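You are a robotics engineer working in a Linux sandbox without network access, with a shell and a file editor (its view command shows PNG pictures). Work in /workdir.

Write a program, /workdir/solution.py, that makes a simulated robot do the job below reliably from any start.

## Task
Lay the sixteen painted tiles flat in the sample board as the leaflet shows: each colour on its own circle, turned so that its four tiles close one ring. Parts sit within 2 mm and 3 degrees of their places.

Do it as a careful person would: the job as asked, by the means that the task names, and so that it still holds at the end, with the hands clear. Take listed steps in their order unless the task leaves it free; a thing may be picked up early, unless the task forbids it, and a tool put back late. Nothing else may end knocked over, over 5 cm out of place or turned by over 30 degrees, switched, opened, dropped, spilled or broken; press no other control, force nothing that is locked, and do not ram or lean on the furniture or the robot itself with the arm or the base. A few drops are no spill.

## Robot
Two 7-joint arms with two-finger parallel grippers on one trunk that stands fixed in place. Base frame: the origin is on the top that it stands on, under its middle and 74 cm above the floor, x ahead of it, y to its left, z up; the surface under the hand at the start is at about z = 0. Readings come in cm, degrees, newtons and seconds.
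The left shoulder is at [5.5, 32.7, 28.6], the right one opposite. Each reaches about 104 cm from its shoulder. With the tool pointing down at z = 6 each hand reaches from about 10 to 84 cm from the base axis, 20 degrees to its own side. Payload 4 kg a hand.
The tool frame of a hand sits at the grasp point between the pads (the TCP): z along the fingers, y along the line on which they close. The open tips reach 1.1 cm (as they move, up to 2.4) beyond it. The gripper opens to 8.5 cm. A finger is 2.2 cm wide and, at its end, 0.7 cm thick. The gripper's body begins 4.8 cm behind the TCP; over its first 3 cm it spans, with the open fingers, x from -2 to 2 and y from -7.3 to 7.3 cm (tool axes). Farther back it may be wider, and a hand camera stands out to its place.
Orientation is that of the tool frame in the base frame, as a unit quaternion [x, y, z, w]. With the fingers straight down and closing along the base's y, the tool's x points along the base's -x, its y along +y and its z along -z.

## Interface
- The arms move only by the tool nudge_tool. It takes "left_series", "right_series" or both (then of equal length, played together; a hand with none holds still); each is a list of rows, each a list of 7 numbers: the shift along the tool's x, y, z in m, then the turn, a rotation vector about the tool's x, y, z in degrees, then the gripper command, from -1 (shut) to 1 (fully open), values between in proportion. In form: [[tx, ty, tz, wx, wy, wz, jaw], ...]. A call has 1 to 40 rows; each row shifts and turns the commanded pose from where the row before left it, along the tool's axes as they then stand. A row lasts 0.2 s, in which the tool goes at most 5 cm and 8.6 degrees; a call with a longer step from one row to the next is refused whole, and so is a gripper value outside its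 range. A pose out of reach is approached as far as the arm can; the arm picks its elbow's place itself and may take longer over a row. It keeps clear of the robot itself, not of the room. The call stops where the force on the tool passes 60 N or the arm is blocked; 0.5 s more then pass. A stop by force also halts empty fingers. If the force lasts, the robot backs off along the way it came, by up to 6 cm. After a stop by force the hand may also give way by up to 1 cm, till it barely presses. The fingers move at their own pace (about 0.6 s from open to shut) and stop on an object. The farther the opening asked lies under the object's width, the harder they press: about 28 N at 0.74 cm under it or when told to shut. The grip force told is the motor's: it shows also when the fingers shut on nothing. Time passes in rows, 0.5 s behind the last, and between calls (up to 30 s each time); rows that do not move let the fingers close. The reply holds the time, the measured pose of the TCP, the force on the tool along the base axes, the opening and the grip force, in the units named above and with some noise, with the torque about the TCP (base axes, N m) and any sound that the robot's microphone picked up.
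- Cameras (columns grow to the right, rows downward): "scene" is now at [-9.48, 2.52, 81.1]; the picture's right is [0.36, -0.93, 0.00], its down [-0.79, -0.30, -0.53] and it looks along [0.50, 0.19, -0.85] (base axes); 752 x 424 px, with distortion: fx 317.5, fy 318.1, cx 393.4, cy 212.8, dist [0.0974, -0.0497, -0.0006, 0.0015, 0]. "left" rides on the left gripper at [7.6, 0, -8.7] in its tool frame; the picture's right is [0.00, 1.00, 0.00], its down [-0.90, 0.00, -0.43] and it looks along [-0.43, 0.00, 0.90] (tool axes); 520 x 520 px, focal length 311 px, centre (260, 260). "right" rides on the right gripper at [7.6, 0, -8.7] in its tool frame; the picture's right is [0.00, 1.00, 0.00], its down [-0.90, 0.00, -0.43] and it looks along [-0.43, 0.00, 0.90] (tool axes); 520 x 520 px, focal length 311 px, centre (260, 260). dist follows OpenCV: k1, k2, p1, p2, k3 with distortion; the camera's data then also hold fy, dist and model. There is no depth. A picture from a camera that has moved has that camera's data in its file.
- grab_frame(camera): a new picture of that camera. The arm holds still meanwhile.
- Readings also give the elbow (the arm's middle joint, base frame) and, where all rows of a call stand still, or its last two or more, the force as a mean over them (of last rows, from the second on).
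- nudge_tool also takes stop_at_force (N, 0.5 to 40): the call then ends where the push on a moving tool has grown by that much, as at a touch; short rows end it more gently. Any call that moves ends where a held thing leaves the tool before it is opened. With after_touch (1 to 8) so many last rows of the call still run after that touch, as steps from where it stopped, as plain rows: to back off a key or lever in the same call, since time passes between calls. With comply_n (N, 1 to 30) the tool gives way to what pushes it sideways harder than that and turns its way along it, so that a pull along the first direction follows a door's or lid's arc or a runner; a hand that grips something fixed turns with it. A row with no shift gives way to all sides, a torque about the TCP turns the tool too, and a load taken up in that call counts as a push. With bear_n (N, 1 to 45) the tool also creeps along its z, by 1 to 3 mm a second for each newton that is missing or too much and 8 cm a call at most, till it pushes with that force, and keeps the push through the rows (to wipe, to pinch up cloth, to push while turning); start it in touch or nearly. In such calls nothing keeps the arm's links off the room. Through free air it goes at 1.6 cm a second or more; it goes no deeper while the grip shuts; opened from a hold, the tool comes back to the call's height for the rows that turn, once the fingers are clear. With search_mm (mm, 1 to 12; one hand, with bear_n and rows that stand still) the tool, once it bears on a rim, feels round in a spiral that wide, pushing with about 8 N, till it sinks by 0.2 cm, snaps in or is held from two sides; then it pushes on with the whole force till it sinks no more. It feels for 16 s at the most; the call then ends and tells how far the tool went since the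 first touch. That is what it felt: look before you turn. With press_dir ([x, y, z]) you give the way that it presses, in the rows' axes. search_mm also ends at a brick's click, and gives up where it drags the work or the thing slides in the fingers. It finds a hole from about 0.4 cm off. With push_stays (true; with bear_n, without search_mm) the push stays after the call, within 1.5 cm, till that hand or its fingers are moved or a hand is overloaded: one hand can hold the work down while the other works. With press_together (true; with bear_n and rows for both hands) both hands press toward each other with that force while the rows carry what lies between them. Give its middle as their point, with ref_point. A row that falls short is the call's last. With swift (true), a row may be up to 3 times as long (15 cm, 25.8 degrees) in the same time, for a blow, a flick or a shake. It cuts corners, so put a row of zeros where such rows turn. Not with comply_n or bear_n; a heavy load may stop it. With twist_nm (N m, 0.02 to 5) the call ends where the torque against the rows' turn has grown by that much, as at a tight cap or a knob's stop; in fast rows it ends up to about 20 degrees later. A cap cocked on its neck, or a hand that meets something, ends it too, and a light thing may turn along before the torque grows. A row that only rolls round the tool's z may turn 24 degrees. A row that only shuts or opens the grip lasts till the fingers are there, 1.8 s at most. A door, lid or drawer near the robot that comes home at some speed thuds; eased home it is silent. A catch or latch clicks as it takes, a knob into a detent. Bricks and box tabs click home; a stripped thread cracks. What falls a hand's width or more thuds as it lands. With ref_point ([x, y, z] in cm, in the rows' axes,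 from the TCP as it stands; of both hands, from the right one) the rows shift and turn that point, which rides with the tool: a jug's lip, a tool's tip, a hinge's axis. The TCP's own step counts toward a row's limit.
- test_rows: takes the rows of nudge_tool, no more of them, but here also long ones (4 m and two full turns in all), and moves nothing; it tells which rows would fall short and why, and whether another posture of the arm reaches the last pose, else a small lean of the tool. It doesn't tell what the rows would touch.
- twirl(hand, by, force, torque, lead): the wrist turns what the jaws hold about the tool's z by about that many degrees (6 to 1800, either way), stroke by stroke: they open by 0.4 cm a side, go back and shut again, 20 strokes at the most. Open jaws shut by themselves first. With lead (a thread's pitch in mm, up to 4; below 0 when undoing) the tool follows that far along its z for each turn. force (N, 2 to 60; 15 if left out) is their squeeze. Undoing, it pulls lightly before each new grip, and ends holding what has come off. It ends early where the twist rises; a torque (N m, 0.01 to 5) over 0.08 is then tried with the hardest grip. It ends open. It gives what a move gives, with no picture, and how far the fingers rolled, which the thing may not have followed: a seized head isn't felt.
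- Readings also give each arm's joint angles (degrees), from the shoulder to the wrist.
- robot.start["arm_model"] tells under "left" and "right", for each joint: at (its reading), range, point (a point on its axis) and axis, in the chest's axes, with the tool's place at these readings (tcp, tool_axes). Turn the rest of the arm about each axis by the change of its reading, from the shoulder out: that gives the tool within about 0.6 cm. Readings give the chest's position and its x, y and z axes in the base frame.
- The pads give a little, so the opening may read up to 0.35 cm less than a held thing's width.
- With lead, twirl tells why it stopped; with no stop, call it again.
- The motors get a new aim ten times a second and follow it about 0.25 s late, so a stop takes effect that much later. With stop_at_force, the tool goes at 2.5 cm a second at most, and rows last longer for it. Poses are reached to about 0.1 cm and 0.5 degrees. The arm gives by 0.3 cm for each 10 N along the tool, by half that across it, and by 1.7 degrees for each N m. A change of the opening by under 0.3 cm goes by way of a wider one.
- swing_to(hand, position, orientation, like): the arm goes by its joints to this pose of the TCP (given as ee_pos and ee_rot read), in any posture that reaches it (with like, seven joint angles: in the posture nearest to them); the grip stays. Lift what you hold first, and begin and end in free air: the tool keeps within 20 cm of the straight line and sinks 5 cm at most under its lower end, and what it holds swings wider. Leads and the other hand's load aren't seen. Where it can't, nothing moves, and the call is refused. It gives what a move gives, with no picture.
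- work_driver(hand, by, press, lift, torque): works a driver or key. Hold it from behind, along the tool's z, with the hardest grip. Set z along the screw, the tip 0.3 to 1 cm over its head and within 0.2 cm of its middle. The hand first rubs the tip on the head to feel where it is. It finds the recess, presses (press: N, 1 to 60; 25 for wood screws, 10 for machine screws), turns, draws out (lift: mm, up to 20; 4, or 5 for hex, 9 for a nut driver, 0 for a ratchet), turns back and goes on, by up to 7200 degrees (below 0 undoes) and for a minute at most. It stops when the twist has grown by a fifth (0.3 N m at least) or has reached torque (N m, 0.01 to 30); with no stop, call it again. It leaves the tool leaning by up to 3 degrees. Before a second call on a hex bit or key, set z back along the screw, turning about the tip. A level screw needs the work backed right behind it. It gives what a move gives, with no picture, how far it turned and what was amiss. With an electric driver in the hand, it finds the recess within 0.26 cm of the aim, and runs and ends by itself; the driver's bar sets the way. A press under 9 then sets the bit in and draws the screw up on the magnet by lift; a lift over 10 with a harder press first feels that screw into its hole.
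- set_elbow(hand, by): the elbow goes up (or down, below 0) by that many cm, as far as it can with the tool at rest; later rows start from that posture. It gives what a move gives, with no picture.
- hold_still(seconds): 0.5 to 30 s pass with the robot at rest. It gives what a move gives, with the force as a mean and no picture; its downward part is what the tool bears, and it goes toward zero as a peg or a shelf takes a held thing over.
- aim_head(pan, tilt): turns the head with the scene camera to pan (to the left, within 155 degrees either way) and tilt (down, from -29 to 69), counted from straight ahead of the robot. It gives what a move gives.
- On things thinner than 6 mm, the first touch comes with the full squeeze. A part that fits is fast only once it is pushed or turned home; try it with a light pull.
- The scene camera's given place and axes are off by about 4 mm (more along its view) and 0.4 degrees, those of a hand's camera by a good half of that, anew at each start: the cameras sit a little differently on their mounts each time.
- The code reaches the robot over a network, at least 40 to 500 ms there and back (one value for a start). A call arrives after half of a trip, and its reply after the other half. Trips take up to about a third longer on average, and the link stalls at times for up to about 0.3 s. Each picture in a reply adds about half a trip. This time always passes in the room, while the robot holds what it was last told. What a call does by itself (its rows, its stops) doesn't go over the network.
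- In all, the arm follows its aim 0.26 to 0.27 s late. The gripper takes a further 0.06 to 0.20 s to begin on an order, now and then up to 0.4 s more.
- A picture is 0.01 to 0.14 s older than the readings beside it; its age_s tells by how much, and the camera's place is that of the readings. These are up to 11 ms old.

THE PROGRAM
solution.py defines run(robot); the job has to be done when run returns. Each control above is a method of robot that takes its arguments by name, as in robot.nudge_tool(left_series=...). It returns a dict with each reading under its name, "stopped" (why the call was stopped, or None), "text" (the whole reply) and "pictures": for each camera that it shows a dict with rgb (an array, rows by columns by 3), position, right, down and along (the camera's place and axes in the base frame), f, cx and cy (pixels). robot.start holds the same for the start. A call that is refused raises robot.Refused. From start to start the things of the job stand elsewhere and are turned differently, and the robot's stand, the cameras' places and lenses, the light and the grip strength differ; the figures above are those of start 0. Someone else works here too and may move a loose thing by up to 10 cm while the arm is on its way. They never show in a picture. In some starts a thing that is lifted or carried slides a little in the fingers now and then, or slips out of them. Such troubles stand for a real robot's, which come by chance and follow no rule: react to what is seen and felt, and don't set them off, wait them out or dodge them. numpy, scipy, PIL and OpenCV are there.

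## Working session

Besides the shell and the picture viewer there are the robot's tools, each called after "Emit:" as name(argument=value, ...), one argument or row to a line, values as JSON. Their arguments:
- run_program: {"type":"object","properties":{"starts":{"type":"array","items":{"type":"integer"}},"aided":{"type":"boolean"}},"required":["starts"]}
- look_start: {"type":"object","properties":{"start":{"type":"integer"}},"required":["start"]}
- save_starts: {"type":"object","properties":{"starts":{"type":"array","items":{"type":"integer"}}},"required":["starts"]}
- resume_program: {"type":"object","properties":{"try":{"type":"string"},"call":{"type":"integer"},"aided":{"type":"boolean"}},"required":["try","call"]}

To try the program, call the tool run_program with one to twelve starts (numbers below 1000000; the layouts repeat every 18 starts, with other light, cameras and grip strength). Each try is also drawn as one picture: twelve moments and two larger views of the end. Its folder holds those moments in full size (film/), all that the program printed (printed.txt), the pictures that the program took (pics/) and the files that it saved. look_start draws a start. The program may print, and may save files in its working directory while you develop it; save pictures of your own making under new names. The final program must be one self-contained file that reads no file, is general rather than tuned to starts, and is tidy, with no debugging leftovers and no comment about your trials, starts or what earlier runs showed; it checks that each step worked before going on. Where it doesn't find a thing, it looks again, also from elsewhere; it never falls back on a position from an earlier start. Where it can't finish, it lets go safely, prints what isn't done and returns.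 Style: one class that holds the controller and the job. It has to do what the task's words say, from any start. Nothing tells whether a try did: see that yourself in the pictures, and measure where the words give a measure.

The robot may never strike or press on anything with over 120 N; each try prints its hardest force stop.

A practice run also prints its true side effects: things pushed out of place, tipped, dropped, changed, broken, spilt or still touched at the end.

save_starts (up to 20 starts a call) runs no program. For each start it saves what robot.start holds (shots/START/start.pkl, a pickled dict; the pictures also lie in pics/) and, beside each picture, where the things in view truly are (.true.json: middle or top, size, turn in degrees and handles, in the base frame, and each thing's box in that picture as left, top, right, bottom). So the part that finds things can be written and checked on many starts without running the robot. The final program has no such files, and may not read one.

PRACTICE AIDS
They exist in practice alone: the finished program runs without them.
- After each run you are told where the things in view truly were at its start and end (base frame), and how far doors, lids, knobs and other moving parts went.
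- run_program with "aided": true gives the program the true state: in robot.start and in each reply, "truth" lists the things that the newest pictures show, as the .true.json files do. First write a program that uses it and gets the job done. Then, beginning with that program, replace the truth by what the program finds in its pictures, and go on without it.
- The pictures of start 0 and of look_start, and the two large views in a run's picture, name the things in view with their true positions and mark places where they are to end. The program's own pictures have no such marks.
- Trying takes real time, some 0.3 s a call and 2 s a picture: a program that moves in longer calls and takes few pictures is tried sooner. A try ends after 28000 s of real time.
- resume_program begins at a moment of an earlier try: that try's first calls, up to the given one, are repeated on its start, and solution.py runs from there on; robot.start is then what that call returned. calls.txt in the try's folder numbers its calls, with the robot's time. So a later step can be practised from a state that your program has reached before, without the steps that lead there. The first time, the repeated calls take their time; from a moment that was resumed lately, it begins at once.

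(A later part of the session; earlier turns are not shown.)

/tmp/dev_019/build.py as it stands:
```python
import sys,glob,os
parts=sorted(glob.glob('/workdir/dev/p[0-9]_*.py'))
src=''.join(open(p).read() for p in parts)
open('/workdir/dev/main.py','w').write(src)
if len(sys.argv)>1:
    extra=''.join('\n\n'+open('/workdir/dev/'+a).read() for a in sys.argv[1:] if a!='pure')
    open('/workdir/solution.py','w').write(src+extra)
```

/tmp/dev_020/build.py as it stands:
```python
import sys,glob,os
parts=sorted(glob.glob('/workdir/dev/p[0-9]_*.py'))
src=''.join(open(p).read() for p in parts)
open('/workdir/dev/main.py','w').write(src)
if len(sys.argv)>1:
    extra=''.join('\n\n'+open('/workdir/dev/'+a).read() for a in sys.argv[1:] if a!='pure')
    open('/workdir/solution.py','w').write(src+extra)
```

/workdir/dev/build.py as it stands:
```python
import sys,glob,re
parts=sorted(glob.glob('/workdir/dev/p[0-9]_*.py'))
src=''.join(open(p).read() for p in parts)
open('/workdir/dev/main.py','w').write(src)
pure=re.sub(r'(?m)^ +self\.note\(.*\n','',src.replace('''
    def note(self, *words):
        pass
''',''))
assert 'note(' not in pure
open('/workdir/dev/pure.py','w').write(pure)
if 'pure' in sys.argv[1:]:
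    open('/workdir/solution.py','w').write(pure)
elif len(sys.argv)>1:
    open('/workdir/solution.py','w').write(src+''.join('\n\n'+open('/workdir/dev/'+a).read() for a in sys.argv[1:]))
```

```bash
sleep 30; cat /tmp/f1.txt; cd /workdir; python3 dev/build.py debug.py; python3 -c "import ast;ast.parse(open('solution.py').read())"
```

```text
All sixteen tiles are laid.
../lay/2.pkl right 16 laid; sim 970 cpu 50 leans [15, 15, 30] fetches [('left', 0, 0), ('left', 0, 0), ('left', 15, 0), ('left', 45, 0), ('left', 0, 0), ('left', 15, 0), ('left', 45, 0)]
All sixteen tiles are laid.
../lay/15.pkl right 16 laid; sim 792 cpu 38 leans [30, 15, 15, 30, 15] fetches [('left', 30, 0), ('left', 15, 0), ('left', 15, 0), ('left', 45, 0)]
```

Emit:
run_program(
  starts=[110,111,112,113,114,115,116,117,120,123,124,125],
)

```text
start 110: the program ran to its end; ended at 975 s after 489 calls; force stops 0; side effects: none; picture: runs/022_start110/film.png
truly, at the start (base frame, cm): sample board middle [28.6, 15.4, 1.1], turned -87.0 degrees; orange tile middle [21.1, -5.3, 0.5], turned 24.0 degrees; orange tile middle [27.0, 33.4, 0.5], turned -173.0 degrees; orange tile middle [33.5, 50.2, 0.5], turned 130.0 degrees; orange tile middle [29.9, -5.1, 0.5], turned -52.0 degrees; blue tile middle [43.7, 49.5, 0.5], turned 54.0 degrees; blue tile middle [21.9, 58.3, 0.5], turned -51.0 degrees; blue tile middle [51.8, -20.3, 0.5], turned 123.0 degrees; green tile middle [39.2, -17.3, 0.5], turned 21.0 degrees; green tile middle [43.7, 33.7, 0.5], turned 68.0 degrees; green tile middle [23.5, 43.9, 0.5], turned 153.0 degrees; green tile middle [3.3, -14.9, 0.5], turned 41.0 degrees; grey tile middle [39.7, -6.7, 0.5], turned -66.0 degrees; grey tile middle [19.6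, -33.1, 0.5], turned 30.0 degrees; grey tile middle [22.0, -15.1, 0.5], turned -83.0 degrees; grey tile middle [15.6, 37.7, 0.5], turned 90.0 degrees
truly, at the end (base frame, cm): sample board middle [28.6, 15.4, 1.1], turned -87.0 degrees; orange tile middle [37.6, 24.5, 2.3], turned 2.0 degrees; orange tile middle [32.6, 19.0, 2.3], turned -177.0 degrees; orange tile middle [32.3, 24.2, 2.3], turned 93.0 degrees; orange tile middle [37.8, 19.2, 2.3], turned -87.0 degrees; blue tile middle [32.9, 12.2, 2.3], turned 93.0 degrees; blue tile middle [38.4, 7.2, 2.3], turned -87.0 degrees; blue tile middle [38.2, 12.5, 2.3], turned 2.0 degrees; blue tile middle [33.1, 7.0, 2.3], turned -177.0 degrees; green tile middle [25.7, 23.9, 2.3], turned 3.0 degrees; green tile middle [25.9, 18.7, 2.3], turned -87.0 degrees; green tile middle [20.6, 18.4, 2.3], turned -178.0 degrees; green tile middle [20.3, 23.7, 2.3], turned 93.0 degrees; grey tile middle [26.4, 6.7, 2.3], turned -88.0 degrees; grey tile middle [21.1, 6.4, 2.3], turned -177.0 degrees; grey tile middle [26.2, 11.9, 2.3], turned 2.0 degrees
All sixteen tiles are laid.
16 laid 1952 s real 237 s cpu

start 111: the program ran to its end; ended at 828 s after 451 calls; force stops 0; side effects: none; picture: runs/022_start111/film.png
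truly, at the start (base frame, cm): sample board middle [47.7, 3.6, 1.1], turned 1.0 degrees; orange tile middle [92.2, -17.7, 0.5], turned -136.0 degrees; orange tile middle [25.0, -5.5, 0.5], turned 11.0 degrees; orange tile middle [35.7, -19.2, 0.5], turned -110.0 degrees; orange tile middle [44.7, -18.3, 0.5], turned -158.0 degrees; blue tile middle [15.0, 16.0, 0.5], turned 103.0 degrees; blue tile middle [24.3, -31.4, 0.5], turned -123.0 degrees; blue tile middle [25.0, -15.1, 0.5], turned -74.0 degrees; blue tile middle [75.3, 24.3, 0.5], turned -6.0 degrees; green tile middle [72.3, 8.4, 0.5], turned 133.0 degrees; green tile middle [27.6, 2.8, 0.5], turned 10.0 degrees; green tile middle [9.5, -1.3, 0.5], turned -95.0 degrees; green tile middle [67.3, -3.8, 0.5], turned 131.0 degrees; grey tile middle [75.7, -3.5, 0.5], turned -3.0 degrees; grey tile middle [59.3, -20.4, 0.5], turned -146.0 degrees; grey tile middle [86.0, 11.2, 0.5], turned 131.0 degrees
truly, at the end (base frame, cm): sample board middle [47.7, 3.6, 1.1], turned 1.0 degrees; orange tile middle [38.8, 12.8, 2.3], turned 91.0 degrees; orange tile middle [44.1, 13.0, 2.3], turned 1.0 degrees; orange tile middle [44.2, 7.7, 2.3], turned -89.0 degrees; orange tile middle [38.9, 7.6, 2.3], turned -179.0 degrees; blue tile middle [56.2, 8.0, 2.3], turned -89.0 degrees; blue tile middle [50.8, 13.1, 2.3], turned 92.0 degrees; blue tile middle [50.9, 7.9, 2.3], turned -179.0 degrees; blue tile middle [56.1, 13.3, 2.3], turned 1.0 degrees; green tile middle [39.2, -4.4, 2.3], turned -179.0 degrees; green tile middle [44.4, 1.0, 2.3], turned 1.0 degrees; green tile middle [44.5, -4.3, 2.3], turned -89.0 degrees; green tile middle [39.1, 0.9, 2.3], turned 91.0 degrees; grey tile middle [51.1, 1.1, 2.3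], turned 91.0 degrees; grey tile middle [51.2, -4.1, 2.3], turned -179.0 degrees; grey tile middle [56.5, -4.0, 2.3], turned -89.0 degrees
The blue tile is not in the fingers; looking for it.
The green tile is not in the fingers; looking for it.
The grey tile is not in the fingers; looking for it.
All sixteen tiles are laid.
16 laid 1764 s real 215 s cpu

start 112: the program ran to its end; ended at 845 s after 397 calls; force stops 0; side effects: none; picture: runs/022_start112/film.png
truly, at the start (base frame, cm): sample board middle [45.8, 2.7, 1.1], turned 4.0 degrees; orange tile middle [68.6, 1.6, 0.5], turned -117.0 degrees; orange tile middle [26.9, -1.3, 0.5], turned -11.0 degrees; orange tile middle [33.3, -17.5, 0.5], turned -1.0 degrees; orange tile middle [76.3, -27.4, 0.5], turned 159.0 degrees; blue tile middle [19.1, 11.7, 0.5], turned 92.0 degrees; blue tile middle [14.6, 20.5, 0.5], turned -174.0 degrees; blue tile middle [32.2, -27.6, 0.5], turned 99.0 degrees; blue tile middle [85.8, 12.7, 0.5], turned 90.0 degrees; green tile middle [70.2, 12.5, 0.5], turned 86.0 degrees; green tile middle [27.3, 12.6, 0.5], turned -4.0 degrees; green tile middle [18.7, -8.4, 0.5], turned 50.0 degrees; green tile middle [95.1, 4.4, 0.5], turned -106.0 degrees; grey tile middle [45.2, -18.2, 0.5], turned -80.0 degrees; grey tile middle [71.2, -16.6, 0.5], turned -87.0 degrees; grey tile middle [58.3, -22.7, 0.5], turned -161.0 degrees
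truly, at the end (base frame, cm): sample board middle [45.8, 2.7, 1.1], turned 4.0 degrees; orange tile middle [36.6, 11.6, 2.3], turned 94.0 degrees; orange tile middle [42.2, 6.6, 2.3], turned -86.0 degrees; orange tile middle [41.9, 11.9, 2.3], turned 4.0 degrees; orange tile middle [37.0, 6.3, 2.3], turned -176.0 degrees; blue tile middle [48.6, 12.3, 2.3], turned 93.0 degrees; blue tile middle [49.0, 7.0, 2.3], turned -176.0 degrees; blue tile middle [53.9, 12.6, 2.3], turned 3.0 degrees; blue tile middle [54.2, 7.3, 2.3], turned -87.0 degrees; green tile middle [43.0, -5.3, 2.3], turned -86.0 degrees; green tile middle [42.7, -0.1, 2.3], turned 3.0 degrees; green tile middle [37.4, -0.4, 2.3], turned 94.0 degrees; green tile middle [37.7, -5.7, 2.3], turned -177.0 degrees; grey tile middle [54.6, 0.7, 2.3], turned 4.0 degrees; grey tile middle [55.0, -4.7, 2.3], turned -86.0 degrees; grey tile middle [49.6, -4.9, 2.3], turned -177.0 degrees
The blue tile is not in the fingers; looking for it.
All sixteen tiles are laid.
16 laid 1750 s real 183 s cpu

start 113: the program ran to its end; ended at 733 s after 431 calls; force stops 0; side effects: none; picture: runs/022_start113/film.png
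truly, at the start (base frame, cm): sample board middle [46.2, 4.1, 1.1], turned 1.0 degrees; orange tile middle [67.4, -25.3, 0.5], turned 3.0 degrees; orange tile middle [42.3, -20.9, 0.5], turned 34.0 degrees; orange tile middle [31.5, -28.1, 0.5], turned 39.0 degrees; orange tile middle [67.3, -6.8, 0.5], turned 74.0 degrees; blue tile middle [19.6, 14.2, 0.5], turned 166.0 degrees; blue tile middle [22.1, -14.4, 0.5], turned 45.0 degrees; blue tile middle [19.8, -0.2, 0.5], turned 51.0 degrees; blue tile middle [86.2, -10.9, 0.5], turned -74.0 degrees; green tile middle [69.6, 9.0, 0.5], turned -160.0 degrees; green tile middle [27.7, 14.7, 0.5], turned 23.0 degrees; green tile middle [8.2, 17.2, 0.5], turned -163.0 degrees; green tile middle [55.4, -16.9, 0.5], turned -46.0 degrees; grey tile middle [54.5, -27.0, 0.5], turned 44.0 degrees; grey tile middle [72.6, 20.1, 0.5], turned 86.0 degrees; grey tile middle [86.1, 11.9, 0.5], turned -139.0 degrees
truly, at the end (base frame, cm): sample board middle [46.2, 4.1, 1.1], turned 1.0 degrees; orange tile middle [42.7, 13.4, 2.3], turned 1.0 degrees; orange tile middle [37.6, 8.0, 2.3], turned -179.0 degrees; orange tile middle [42.8, 8.1, 2.3], turned -89.0 degrees; orange tile middle [37.4, 13.3, 2.3], turned 91.0 degrees; blue tile middle [49.5, 8.3, 2.3], turned -179.0 degrees; blue tile middle [54.8, 8.4, 2.3], turned -89.0 degrees; blue tile middle [49.4, 13.6, 2.3], turned 91.0 degrees; blue tile middle [54.7, 13.7, 2.3], turned 1.0 degrees; green tile middle [37.7, 1.3, 2.3], turned 91.0 degrees; green tile middle [43.0, 1.4, 2.3], turned 2.0 degrees; green tile middle [37.8, -4.0, 2.3], turned -179.0 degrees; green tile middle [43.1, -3.9, 2.3], turned -89.0 degrees; grey tile middle [54.9, 1.7, 2.3], turned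 1.0 degrees; grey tile middle [49.7, 1.6, 2.3], turned 91.0 degrees; grey tile middle [49.8, -3.7, 2.3], turned -178.0 degrees
The orange tile is not in the fingers; looking for it.
The blue tile is not in the fingers; looking for it.
The blue tile is not in the fingers; looking for it.
The grey tile is not in the fingers; looking for it.
All sixteen tiles are laid.
16 laid 1617 s real 187 s cpu

start 114: the program ran to its end; ended at 691 s after 348 calls; force stops 0; side effects: none; picture: runs/022_start114/film.png
truly, at the start (base frame, cm): sample board middle [44.3, 5.1, 1.1], turned -3.0 degrees; orange tile middle [80.2, 4.1, 0.5], turned -56.0 degrees; orange tile middle [12.0, 10.9, 0.5], turned 86.0 degrees; orange tile middle [10.8, -0.9, 0.5], turned -86.0 degrees; orange tile middle [72.3, -6.6, 0.5], turned -48.0 degrees; blue tile middle [32.1, -13.5, 0.5], turned -1.0 degrees; blue tile middle [33.6, -20.6, 0.5], turned -90.0 degrees; blue tile middle [25.3, -5.4, 0.5], turned -84.0 degrees; blue tile middle [77.3, 12.1, 0.5], turned -164.0 degrees; green tile middle [88.9, -3.4, 0.5], turned 172.0 degrees; green tile middle [24.4, 16.9, 0.5], turned 42.0 degrees; green tile middle [47.7, -20.9, 0.5], turned -1.0 degrees; green tile middle [59.3, -24.6, 0.5], turned -162.0 degrees; grey tile middle [73.0, -19.2, 0.5], turned -151.0 degrees; grey tile middle [62.9, -6.8, 0.5], turned -12.0 degrees; grey tile middle [68.0, 7.6, 0.5], turned -62.0 degrees
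truly, at the end (base frame, cm): sample board middle [44.3, 5.1, 1.1], turned -3.0 degrees; orange tile middle [41.2, 9.4, 2.3], turned -93.0 degrees; orange tile middle [36.2, 15.0, 2.3], turned 87.0 degrees; orange tile middle [35.9, 9.7, 2.3], turned 177.0 degrees; orange tile middle [41.4, 14.7, 2.3], turned -3.0 degrees; blue tile middle [53.4, 14.1, 2.3], turned -3.0 degrees; blue tile middle [48.1, 14.4, 2.3], turned 87.0 degrees; blue tile middle [53.2, 8.8, 2.3], turned -93.0 degrees; blue tile middle [47.8, 9.0, 2.3], turned 177.0 degrees; green tile middle [40.6, -2.6, 2.3], turned -93.0 degrees; green tile middle [35.5, 3.0, 2.3], turned 87.0 degrees; green tile middle [40.8, 2.7, 2.3], turned -3.0 degrees; green tile middle [35.2, -2.4, 2.3], turned 178.0 degrees; grey tile middle [52.5, -3.2, 2.3], turned -93.0 degrees; grey tile middle [52.8, 2.1, 2.3], turned -3.0 degrees; grey tile middle [47.5, 2.4, 2.3], turned 87.0 degrees
All sixteen tiles are laid.
16 laid 1421 s real 150 s cpu

start 115: the program ran to its end; ended at 781 s after 390 calls; force stops 0; side effects: none; picture: runs/022_start115/film.png
truly, at the start (base frame, cm): sample board middle [45.7, 2.0, 1.1], turned -1.0 degrees; orange tile middle [83.0, -6.2, 0.5], turned 7.0 degrees; orange tile middle [26.1, -16.5, 0.5], turned -162.0 degrees; orange tile middle [13.6, 1.2, 0.5], turned -174.0 degrees; orange tile middle [51.5, -18.3, 0.5], turned -34.0 degrees; blue tile middle [8.7, 9.9, 0.5], turned 104.0 degrees; blue tile middle [6.1, -17.1, 0.5], turned 71.0 degrees; blue tile middle [42.5, -22.6, 0.5], turned -110.0 degrees; blue tile middle [79.5, 11.5, 0.5], turned -80.0 degrees; green tile middle [64.4, -9.9, 0.5], turned 174.0 degrees; green tile middle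 [27.1, 3.2, 0.5], turned 58.0 degrees; green tile middle [33.9, -15.9, 0.5], turned 180.0 degrees; green tile middle [65.8, -18.0, 0.5], turned -126.0 degrees; grey tile middle [90.5, 1.6, 0.5], turned -14.0 degrees; grey tile middle [72.6, -8.2, 0.5], turned -75.0 degrees; grey tile middle [66.8, 9.3, 0.5], turned 119.0 degrees
truly, at the end (base frame, cm): sample board middle [45.7, 2.0, 1.1], turned -1.0 degrees; orange tile middle [37.3, 11.6, 2.3], turned 89.0 degrees; orange tile middle [37.2, 6.3, 2.3], turned 179.0 degrees; orange tile middle [42.4, 6.2, 2.3], turned -91.0 degrees; orange tile middle [42.6, 11.5, 2.3], turned -1.0 degrees; blue tile middle [49.2, 6.1, 2.3], turned 179.0 degrees; blue tile middle [49.3, 11.3, 2.3], turned 89.0 degrees; blue tile middle [54.4, 6.0, 2.3], turned -91.0 degrees; blue tile middle [54.6, 11.3, 2.3], turned -1.0 degrees; green tile middle [42.3, -0.5, 2.3], turned -1.0 degrees; green tile middle [37.0, -0.4, 2.3], turned 89.0 degrees; green tile middle [36.9, -5.7, 2.3], turned 179.0 degrees; green tile middle [42.2, -5.8, 2.3], turned -91.0 degrees; grey tile middle [48.9, -6.0, 2.3], turned 179.0 degrees; grey tile middle [54.2, -6.1, 2.3], turned -92.0 degrees; grey tile middle [54.3, -0.7, 2.3], turned -1.0 degrees
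The grey tile is not in the fingers; looking for it.
All sixteen tiles are laid.
16 laid 1705 s real 177 s cpu

start 116: the program ran to its end; ended at 732 s after 405 calls; force stops 0; side effects: none; picture: runs/022_start116/film.png
truly, at the start (base frame, cm): sample board middle [44.5, 2.1, 1.1], turned 0.0 degrees; orange tile middle [86.5, -13.6, 0.5], turned 165.0 degrees; orange tile middle [33.2, -18.1, 0.5], turned 145.0 degrees; orange tile middle [35.6, -28.1, 0.5], turned -114.0 degrees; orange tile middle [73.8, 8.2, 0.5], turned -102.0 degrees; blue tile middle [7.6, -18.5, 0.5], turned -149.0 degrees; blue tile middle [23.7, -2.6, 0.5], turned 173.0 degrees; blue tile middle [19.9, 19.4, 0.5], turned 69.0 degrees; blue tile middle [84.7, 15.3, 0.5], turned 126.0 degrees; green tile middle [78.1, -1.6, 0.5], turned -49.0 degrees; green tile middle [23.7, 11.2, 0.5], turned 20.0 degrees; green tile middle [8.0, 7.8, 0.5], turned -85.0 degrees; green tile middle [75.5, 16.7, 0.5], turned 36.0 degrees; grey tile middle [75.0, -13.0, 0.5], turned -128.0 degrees; grey tile middle [54.4, -20.5, 0.5], turned 8.0 degrees; grey tile middle [68.0, -1.9, 0.5], turned -122.0 degrees
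truly, at the end (base frame, cm): sample board middle [44.5, 2.1, 1.1], turned 0.0 degrees; orange tile middle [41.1, 11.5, 2.3], turned 0.0 degrees; orange tile middle [35.9, 6.3, 2.3], turned -180.0 degrees; orange tile middle [41.2, 6.2, 2.3], turned -90.0 degrees; orange tile middle [35.8, 11.5, 2.3], turned 90.0 degrees; blue tile middle [53.2, 11.5, 2.3], turned -1.0 degrees; blue tile middle [47.9, 6.2, 2.3], turned -180.0 degrees; blue tile middle [47.9, 11.5, 2.3], turned 89.0 degrees; blue tile middle [53.2, 6.2, 2.3], turned -90.0 degrees; green tile middle [35.8, -0.5, 2.3], turned 90.0 degrees; green tile middle [41.2, -0.5, 2.3], turned 0.0 degrees; green tile middle [41.1, -5.8, 2.3], turned -90.0 degrees; green tile middle [35.9, -5.8, 2.3], turned 180.0 degrees; grey tile middle [47.9, -0.5, 2.3], turned 90.0 degrees; grey tile middle [53.1, -0.5, 2.3], turned 0.0 degrees; grey tile middle [53.2, -5.8, 2.3], turned -90.0 degrees
The orange tile is not in the fingers; looking for it.
All sixteen tiles are laid.
16 laid 1606 s real 181 s cpu

start 117: the program ran to its end; ended at 924 s after 474 calls; force stops 0; side effects: none; picture: runs/022_start117/film.png
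truly, at the start (base frame, cm): sample board middle [51.0, 1.7, 1.1], turned 0.0 degrees; orange tile middle [96.4, -18.0, 0.5], turned -2.0 degrees; orange tile middle [29.9, -5.9, 0.5], turned 130.0 degrees; orange tile middle [20.5, -4.4, 0.5], turned -83.0 degrees; orange tile middle [83.3, -1.8, 0.5], turned 71.0 degrees; blue tile middle [9.5, -5.1, 0.5], turned 137.0 degrees; blue tile middle [15.4, 8.3, 0.5], turned -64.0 degrees; blue tile middle [30.9, 4.7, 0.5], turned -136.0 degrees; blue tile middle [58.0, -23.8, 0.5], turned 113.0 degrees; green tile middle [96.4, 5.2, 0.5], turned -158.0 degrees; green tile middle [33.2, 13.4, 0.5], turned 170.0 degrees; green tile middle [35.8, -17.4, 0.5], turned 64.0 degrees; green tile middle [75.0, 22.7, 0.5], turned -23.0 degrees; grey tile middle [69.5, -17.5, 0.5], turned -167.0 degrees; grey tile middle [71.5, -6.7, 0.5], turned -3.0 degrees; grey tile middle [70.9, 4.5, 0.5], turned -137.0 degrees
truly, at the end (base frame, cm): sample board middle [51.0, 1.7, 1.1], turned 0.0 degrees; orange tile middle [42.4, 11.1, 2.3], turned 89.0 degrees; orange tile middle [42.4, 5.9, 2.3], turned 180.0 degrees; orange tile middle [47.6, 5.9, 2.3], turned -90.0 degrees; orange tile middle [47.7, 11.1, 2.3], turned 0.0 degrees; blue tile middle [59.7, 11.2, 2.3], turned 0.0 degrees; blue tile middle [59.7, 5.9, 2.3], turned -90.0 degrees; blue tile middle [54.4, 5.8, 2.3], turned -180.0 degrees; blue tile middle [54.3, 11.2, 2.3], turned 90.0 degrees; green tile middle [47.7, -6.2, 2.3], turned -91.0 degrees; green tile middle [42.3, -6.1, 2.3], turned 180.0 degrees; green tile middle [42.4, -0.9, 2.3], turned 90.0 degrees; green tile middle [47.6, -0.8, 2.3], turned 0.0 degrees; grey tile middle [59.6, -6.1, 2.3],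 turned -90.0 degrees; grey tile middle [59.7, -0.8, 2.3], turned 0.0 degrees; grey tile middle [54.4, -6.1, 2.3], turned -180.0 degrees
The orange tile is not in the fingers; looking for it.
The orange tile is not in the fingers; looking for it.
The orange tile is not in the fingers; looking for it.
The green tile is not in the fingers; looking for it.
The green tile is not in the fingers; looking for it.
All sixteen tiles are laid.
16 laid 1955 s real 216 s cpu

start 120: the program ran to its end; ended at 699 s after 402 calls; force stops 0; side effects: none; picture: runs/022_start120/film.png
truly, at the start (base frame, cm): sample board middle [47.9, 5.1, 1.1], turned 1.0 degrees; orange tile middle [72.7, 7.3, 0.5], turned -164.0 degrees; orange tile middle [15.0, -7.9, 0.5], turned -171.0 degrees; orange tile middle [9.9, -0.2, 0.5], turned -180.0 degrees; orange tile middle [54.8, -15.0, 0.5], turned 161.0 degrees; blue tile middle [25.0, 11.4, 0.5], turned -12.0 degrees; blue tile middle [20.4, -21.8, 0.5], turned 83.0 degrees; blue tile middle [24.8, 2.9, 0.5], turned -112.0 degrees; blue tile middle [81.3, 23.5, 0.5], turned 91.0 degrees; green tile middle [74.0, -22.7, 0.5], turned -84.0 degrees; green tile middle [11.6, 22.0, 0.5], turned -115.0 degrees; green tile middle [12.2, 6.8, 0.5], turned 90.0 degrees; green tile middle [77.3, -14.3, 0.5], turned 75.0 degrees; grey tile middle [61.0, -22.7, 0.5], turned 8.0 degrees; grey tile middle [67.7, -7.4, 0.5], turned -34.0 degrees; grey tile middle [86.9, 0.2, 0.5], turned 18.0 degrees
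truly, at the end (base frame, cm): sample board middle [47.9, 5.1, 1.1], turned 1.0 degrees; orange tile middle [44.5, 14.5, 2.3], turned 1.0 degrees; orange tile middle [39.2, 9.1, 2.3], turned -179.0 degrees; orange tile middle [44.6, 9.2, 2.3], turned -89.0 degrees; orange tile middle [39.2, 14.5, 2.3], turned 91.0 degrees; blue tile middle [56.4, 14.6, 2.3], turned 1.0 degrees; blue tile middle [51.2, 9.3, 2.3], turned -179.0 degrees; blue tile middle [56.5, 9.3, 2.3], turned -90.0 degrees; blue tile middle [51.2, 14.6, 2.3], turned 90.0 degrees; green tile middle [44.6, 2.5, 2.3], turned 1.0 degrees; green tile middle [44.7, -2.8, 2.3], turned -89.0 degrees; green tile middle [39.3, 2.4, 2.3], turned 91.0 degrees; green tile middle [39.4, -2.9, 2.3], turned -180.0 degrees; grey tile middle [56.7, 2.6, 2.3], turned 1.0 degrees; grey tile middle [51.3, 2.6, 2.3], turned 90.0 degrees; grey tile middle [51.4, -2.7, 2.3], turned -179.0 degrees
The green tile is not in the fingers; looking for it.
All sixteen tiles are laid.
16 laid 1527 s real 167 s cpu

start 123: the program ran to its end; ended at 951 s after 520 calls; force stops 0; side effects: none; picture: runs/022_start123/film.png
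truly, at the start (base frame, cm): sample board middle [24.1, 13.2, 1.1], turned -96.0 degrees; orange tile middle [44.8, -20.2, 0.5], turned 94.0 degrees; orange tile middle [30.8, 33.1, 0.5], turned 18.0 degrees; orange tile middle [35.8, 45.7, 0.5], turned 90.0 degrees; orange tile middle [42.8, 8.2, 0.5], turned -89.0 degrees; blue tile middle [40.5, 34.6, 0.5], turned 51.0 degrees; blue tile middle [27.1, 44.8, 0.5], turned 103.0 degrees; blue tile middle [28.3, -34.1, 0.5], turned -31.0 degrees; green tile middle [2.2, -22.3, 0.5], turned -162.0 degrees; green tile middle [35.8, 52.9, 0.5], turned -74.0 degrees; green tile middle [11.1, 58.1, 0.5], turned 62.0 degrees; green tile middle [29.1, -19.0, 0.5], turned 18.0 degrees; grey tile middle [13.9, -7.3, 0.5], turned 51.0 degrees; grey tile middle [31.2, -5.7, 0.5], turned -108.0 degrees; grey tile middle [45.9, -9.4, 0.5], turned -4.0 degrees; grey tile middle [18.0, 32.3, 0.5], turned 113.0 degrees
truly, at the end (base frame, cm): sample board middle [21.1, 13.7, 1.1], turned -96.0 degrees; orange tile middle [26.1, 21.9, 2.3], turned 83.0 degrees; orange tile middle [31.4, 21.3, 2.3], turned -6.0 degrees; orange tile middle [25.6, 16.6, 2.3], turned 173.0 degrees; orange tile middle [30.9, 16.0, 2.3], turned -97.0 degrees; blue tile middle [24.9, 10.0, 2.3], turned 84.0 degrees; blue tile middle [29.5, 4.1, 2.3], turned -97.0 degrees; blue tile middle [24.2, 4.7, 2.3], turned 173.0 degrees; blue tile middle [30.1, 9.3, 2.3], turned -6.0 degrees; green tile middle [13.6, 17.9, 2.3], turned 174.0 degrees; green tile middle [18.9, 17.4, 2.3], turned -96.0 degrees; green tile middle [14.2, 23.2, 2.3], turned 84.0 degrees; green tile middle [19.4, 22.6, 2.3], turned -6.0 degrees; grey tile middle [12.9, 11.3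, 2.3], turned 84.0 degrees; grey tile middle [17.6, 5.4, 2.3], turned -97.0 degrees; grey tile middle [18.1, 10.7, 2.3], turned -6.0 degrees
Trouble: the board is not where it seemed to be.
The orange tile is not in the fingers; looking for it.
The orange tile is not in the fingers; looking for it.
The green tile is not in the fingers; looking for it.
The green tile is not in the fingers; looking for it.
The green tile is not in the fingers; looking for it.
All sixteen tiles are laid.
16 laid 1915 s real 233 s cpu

start 124: the program ran to its end; ended at 722 s after 399 calls; force stops 0; side effects: none; picture: runs/022_start124/film.png
truly, at the start (base frame, cm): sample board middle [46.0, 1.7, 1.1], turned 0.0 degrees; orange tile middle [88.0, 2.2, 0.5], turned 70.0 degrees; orange tile middle [22.8, 1.9, 0.5], turned 102.0 degrees; orange tile middle [26.3, -6.5, 0.5], turned 105.0 degrees; orange tile middle [82.3, -15.7, 0.5], turned 155.0 degrees; blue tile middle [22.0, 22.1, 0.5], turned 95.0 degrees; blue tile middle [15.0, -6.2, 0.5], turned -116.0 degrees; blue tile middle [42.1, -19.8, 0.5], turned 100.0 degrees; blue tile middle [68.8, 13.0, 0.5], turned 50.0 degrees; green tile middle [76.1, 23.0, 0.5], turned -173.0 degrees; green tile middle [9.5, 5.1, 0.5], turned 142.0 degrees; green tile middle [25.4, 11.5, 0.5], turned 56.0 degrees; green tile middle [68.7, 0.5, 0.5], turned 92.0 degrees; grey tile middle [93.5, -5.8, 0.5], turned 101.0 degrees; grey tile middle [69.3, -10.1, 0.5], turned -122.0 degrees; grey tile middle [50.9, -22.5, 0.5], turned 0.0 degrees
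truly, at the end (base frame, cm): sample board middle [46.0, 1.7, 1.1], turned 0.0 degrees; orange tile middle [42.7, 5.9, 2.3], turned -90.0 degrees; orange tile middle [37.3, 11.1, 2.3], turned 90.0 degrees; orange tile middle [37.3, 5.8, 2.3], turned 180.0 degrees; orange tile middle [42.6, 11.1, 2.3], turned 0.0 degrees; blue tile middle [54.7, 5.8, 2.3], turned -90.0 degrees; blue tile middle [49.3, 5.9, 2.3], turned 180.0 degrees; blue tile middle [49.3, 11.1, 2.3], turned 90.0 degrees; blue tile middle [54.7, 11.1, 2.3], turned -1.0 degrees; green tile middle [42.7, -6.2, 2.3], turned -90.0 degrees; green tile middle [37.3, -6.2, 2.3], turned -180.0 degrees; green tile middle [37.4, -0.9, 2.3], turned 90.0 degrees; green tile middle [42.6, -0.9, 2.3], turned 0.0 degrees; grey tile middle [49.4, -6.2, 2.3], turned -180.0 degrees; grey tile middle [54.6, -6.2, 2.3], turned -90.0 degrees; grey tile middle [54.6, -0.9, 2.3], turned 0.0 degrees
All sixteen tiles are laid.
16 laid 1585 s real 175 s cpu

start 125: the program ran to its end; ended at 890 s after 468 calls; force stops 0; side effects: none; picture: runs/022_start125/film.png
truly, at the start (base frame, cm): sample board middle [43.4, 3.0, 1.1], turned 3.0 degrees; orange tile middle [67.0, -17.3, 0.5], turned -174.0 degrees; orange tile middle [8.6, 8.5, 0.5], turned 60.0 degrees; orange tile middle [11.1, -1.9, 0.5], turned -136.0 degrees; orange tile middle [74.1, -6.8, 0.5], turned -160.0 degrees; blue tile middle [1.0, -18.3, 0.5], turned -178.0 degrees; blue tile middle [31.4, -23.3, 0.5], turned -84.0 degrees; blue tile middle [21.4, -7.6, 0.5], turned 65.0 degrees; blue tile middle [94.0, 6.0, 0.5], turned -128.0 degrees; green tile middle [62.4, 12.7, 0.5], turned 23.0 degrees; green tile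 middle [23.0, 9.9, 0.5], turned 19.0 degrees; green tile middle [15.6, 21.3, 0.5], turned 119.0 degrees; green tile middle [76.3, 14.5, 0.5], turned 34.0 degrees; grey tile middle [82.1, -17.6, 0.5], turned -161.0 degrees; grey tile middle [60.0, -15.3, 0.5], turned 91.0 degrees; grey tile middle [63.8, -3.1, 0.5], turned 32.0 degrees
truly, at the end (base frame, cm): sample board middle [43.4, 3.0, 1.1], turned 3.0 degrees; orange tile middle [34.5, 6.8, 2.3], turned -177.0 degrees; orange tile middle [34.3, 12.1, 2.3], turned 92.0 degrees; orange tile middle [39.8, 7.0, 2.3], turned -87.0 degrees; orange tile middle [39.6, 12.3, 2.3], turned 3.0 degrees; blue tile middle [46.5, 7.3, 2.3], turned -177.0 degrees; blue tile middle [51.8, 7.6, 2.3], turned -87.0 degrees; blue tile middle [51.6, 12.9, 2.3], turned 3.0 degrees; blue tile middle [46.2, 12.7, 2.3], turned 93.0 degrees; green tile middle [40.4, -4.9, 2.3], turned -87.0 degrees; green tile middle [40.1, 0.4, 2.3], turned 3.0 degrees; green tile middle [34.9, 0.1, 2.3], turned 93.0 degrees; green tile middle [35.1, -5.2, 2.3], turned -177.0 degrees; grey tile middle [52.4, -4.4, 2.3], turned -87.0 degrees; grey tile middle [46.9, 0.7, 2.3], turned 93.0 degrees; grey tile middle [52.1, 0.9, 2.3], turned 3.0 degrees
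The blue tile is not in the fingers; looking for it.
The blue tile is not in the fingers; looking for it.
The green tile is not in the fingers; looking for it.
The green tile is not in the fingers; looking for it.
The green tile is not in the fingers; looking for it.
All sixteen tiles are laid.
16 laid 1827 s real 202 s cpu
```

```bash
cd /workdir; cat dev/stats.py | head -40; python3 dev/stats.py 022; for d in runs/022_*; do echo == $d $(ls $d | tr '\n' ' ' | cut -c1-100); grep -hE "REFUSED|NOGLIDE|LEANT|fell short|pressed|passed its|blocked|room -" $d/log.txt | cut -c1-260 | head -8; done
```

```text
import sys,glob,re,numpy as np
np.set_printoptions(suppress=True,precision=2,linewidth=200)
def rows(f,key): return np.array([[float(x) for x in re.search(r'\[([^\]]*)\]',l.split(key)[1])[1].split()] for l in open(f) if key in l])
H,S=[],[]
for d in sorted(glob.glob(f'/workdir/runs/{sys.argv[1]}*')):
    h,s=rows(d+'/log.txt',' in hand '),rows(d+'/log.txt',' seat '); H.append(h); S.append(s)
    print(d[-8:],'hand med',np.median(h,0),'sd',h.std(0),'| seat max',abs(s).max(0),'p90',np.percentile(abs(s),90,axis=0))
start110 hand med [-0.03  0.03 -0.01  0.19  0.14  0.31] sd [0.13 0.12 0.04 0.43 0.3  0.17] | seat max [0.08 0.07 0.14 1.52 1.74 0.45] p90 [0.05 0.05 0.13 1.09 0.88 0.36]
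start111 hand med [-0.01  0.    0.04 -0.34  0.12  0.18] sd [0.1  0.06 0.09 0.5  0.64 0.2 ] | seat max [0.06 0.07 0.1  1.44 1.26 0.64] p90 [0.04 0.05 0.1  0.84 0.98 0.37]
start112 hand med [-0.01  0.01 -0.04 -0.43  0.06  0.32] sd [0.08 0.05 0.04 0.68 0.22 0.21] | seat max [0.09 0.09 0.12 2.17 2.08 0.67] p90 [0.06 0.04 0.08 1.34 0.73 0.58]
start113 hand med [ 0.01  0.01  0.01 -0.11 -0.1   0.64] sd [0.05 0.07 0.1  0.57 1.36 0.32] | seat max [0.09 0.09 0.23 1.32 1.72 0.53] p90 [0.08 0.07 0.15 0.81 0.81 0.38]
start114 hand med [ 0.   -0.03  0.05 -0.06  0.15  0.12] sd [0.07 0.08 0.09 0.48 0.67 0.22] | seat max [0.09 0.08 0.13 1.44 1.28 0.66] p90 [0.05 0.07 0.1  0.98 0.77 0.44]
start115 hand med [ 0.01  0.03 -0.01 -0.18  0.17  0.16] sd [0.03 0.04 0.08 0.97 0.51 0.15] | seat max [0.09 0.08 0.17 1.81 1.3  0.51] p90 [0.07 0.07 0.13 0.99 1.04 0.37]
start116 hand med [0.06 0.07 0.04 0.38 0.16 0.21] sd [0.08 0.08 0.03 0.98 0.34 0.18] | seat max [0.08 0.26 0.13 4.68 1.12 0.66] p90 [0.06 0.07 0.1  1.   0.99 0.57]
start117 hand med [-0.01  0.   -0.03 -0.02  0.07  0.24] sd [0.11 0.08 0.04 0.47 0.25 0.15] | seat max [0.35 0.69 0.24 1.16 0.94 3.52] p90 [0.1  0.08 0.17 0.93 0.76 0.8 ]
start120 hand med [-0.05 -0.05  0.01  0.01  0.1  -0.04] sd [0.06 0.08 0.06 1.09 0.35 0.11] | seat max [0.1  0.08 0.14 1.3  1.5  0.8 ] p90 [0.05 0.05 0.12 0.85 0.96 0.38]
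start123 hand med [ 0.01 -0.06  0.01 -0.03  0.12  0.24] sd [0.06 0.07 0.04 0.99 0.27 0.25] | seat max [0.08 0.08 0.09 1.97 0.93 0.59] p90 [0.05 0.06 0.08 0.94 0.87 0.31]
start124 hand med [-0.01 -0.02  0.08 -0.36  0.08  0.29] sd [0.09 0.12 0.03 0.47 0.16 0.19] | seat max [0.11 0.06 0.14 1.57 1.1  0.69] p90 [0.07 0.05 0.07 1.12 0.81 0.56]
start125 hand med [-0.06 -0.07 -0.06 -0.4   0.04  0.21] sd [0.08 0.08 0.05 0.63 0.25 0.26] | seat max [0.11 0.09 0.14 1.29 1.43 0.69] p90 [0.08 0.07 0.12 0.9  0.68 0.49]
== runs/022_start110 calls.txt end.pkl film film.png log.txt pics printed.txt solution.py survey.pkl
== runs/022_start111 calls.txt end.pkl film film.png log.txt pics printed.txt solution.py survey.pkl
== runs/022_start112 calls.txt end.pkl film film.png log.txt pics printed.txt solution.py survey.pkl
== runs/022_start113 calls.txt end.pkl film film.png log.txt pics printed.txt solution.py survey.pkl
== runs/022_start114 calls.txt end.pkl film film.png log.txt pics printed.txt solution.py survey.pkl
== runs/022_start115 calls.txt end.pkl film film.png log.txt pics printed.txt solution.py survey.pkl
== runs/022_start116 calls.txt end.pkl film film.png log.txt pics printed.txt solution.py survey.pkl
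559s/1222r/131c #305 pressed [-0.04 -0.03  0.09  0.    0.11  0.03] [-1.500 -0.600 4.700]
== runs/022_start117 calls.txt end.pkl film film.png log.txt pics printed.txt solution.py survey.pkl
712s/1534r/163c #352 pressed [ 0.05 -0.07  0.23  0.11 -0.   -0.19] [0.200 0.200 4.000]
== runs/022_start120 calls.txt end.pkl film film.png log.txt pics printed.txt solution.py survey.pkl
== runs/022_start123 calls.txt end.pkl film film.png log.txt pics printed.txt solution.py survey.pkl
== runs/022_start124 calls.txt end.pkl film film.png log.txt pics printed.txt solution.py survey.pkl
== runs/022_start125 calls.txt end.pkl film film.png log.txt pics printed.txt solution.py survey.pkl
```

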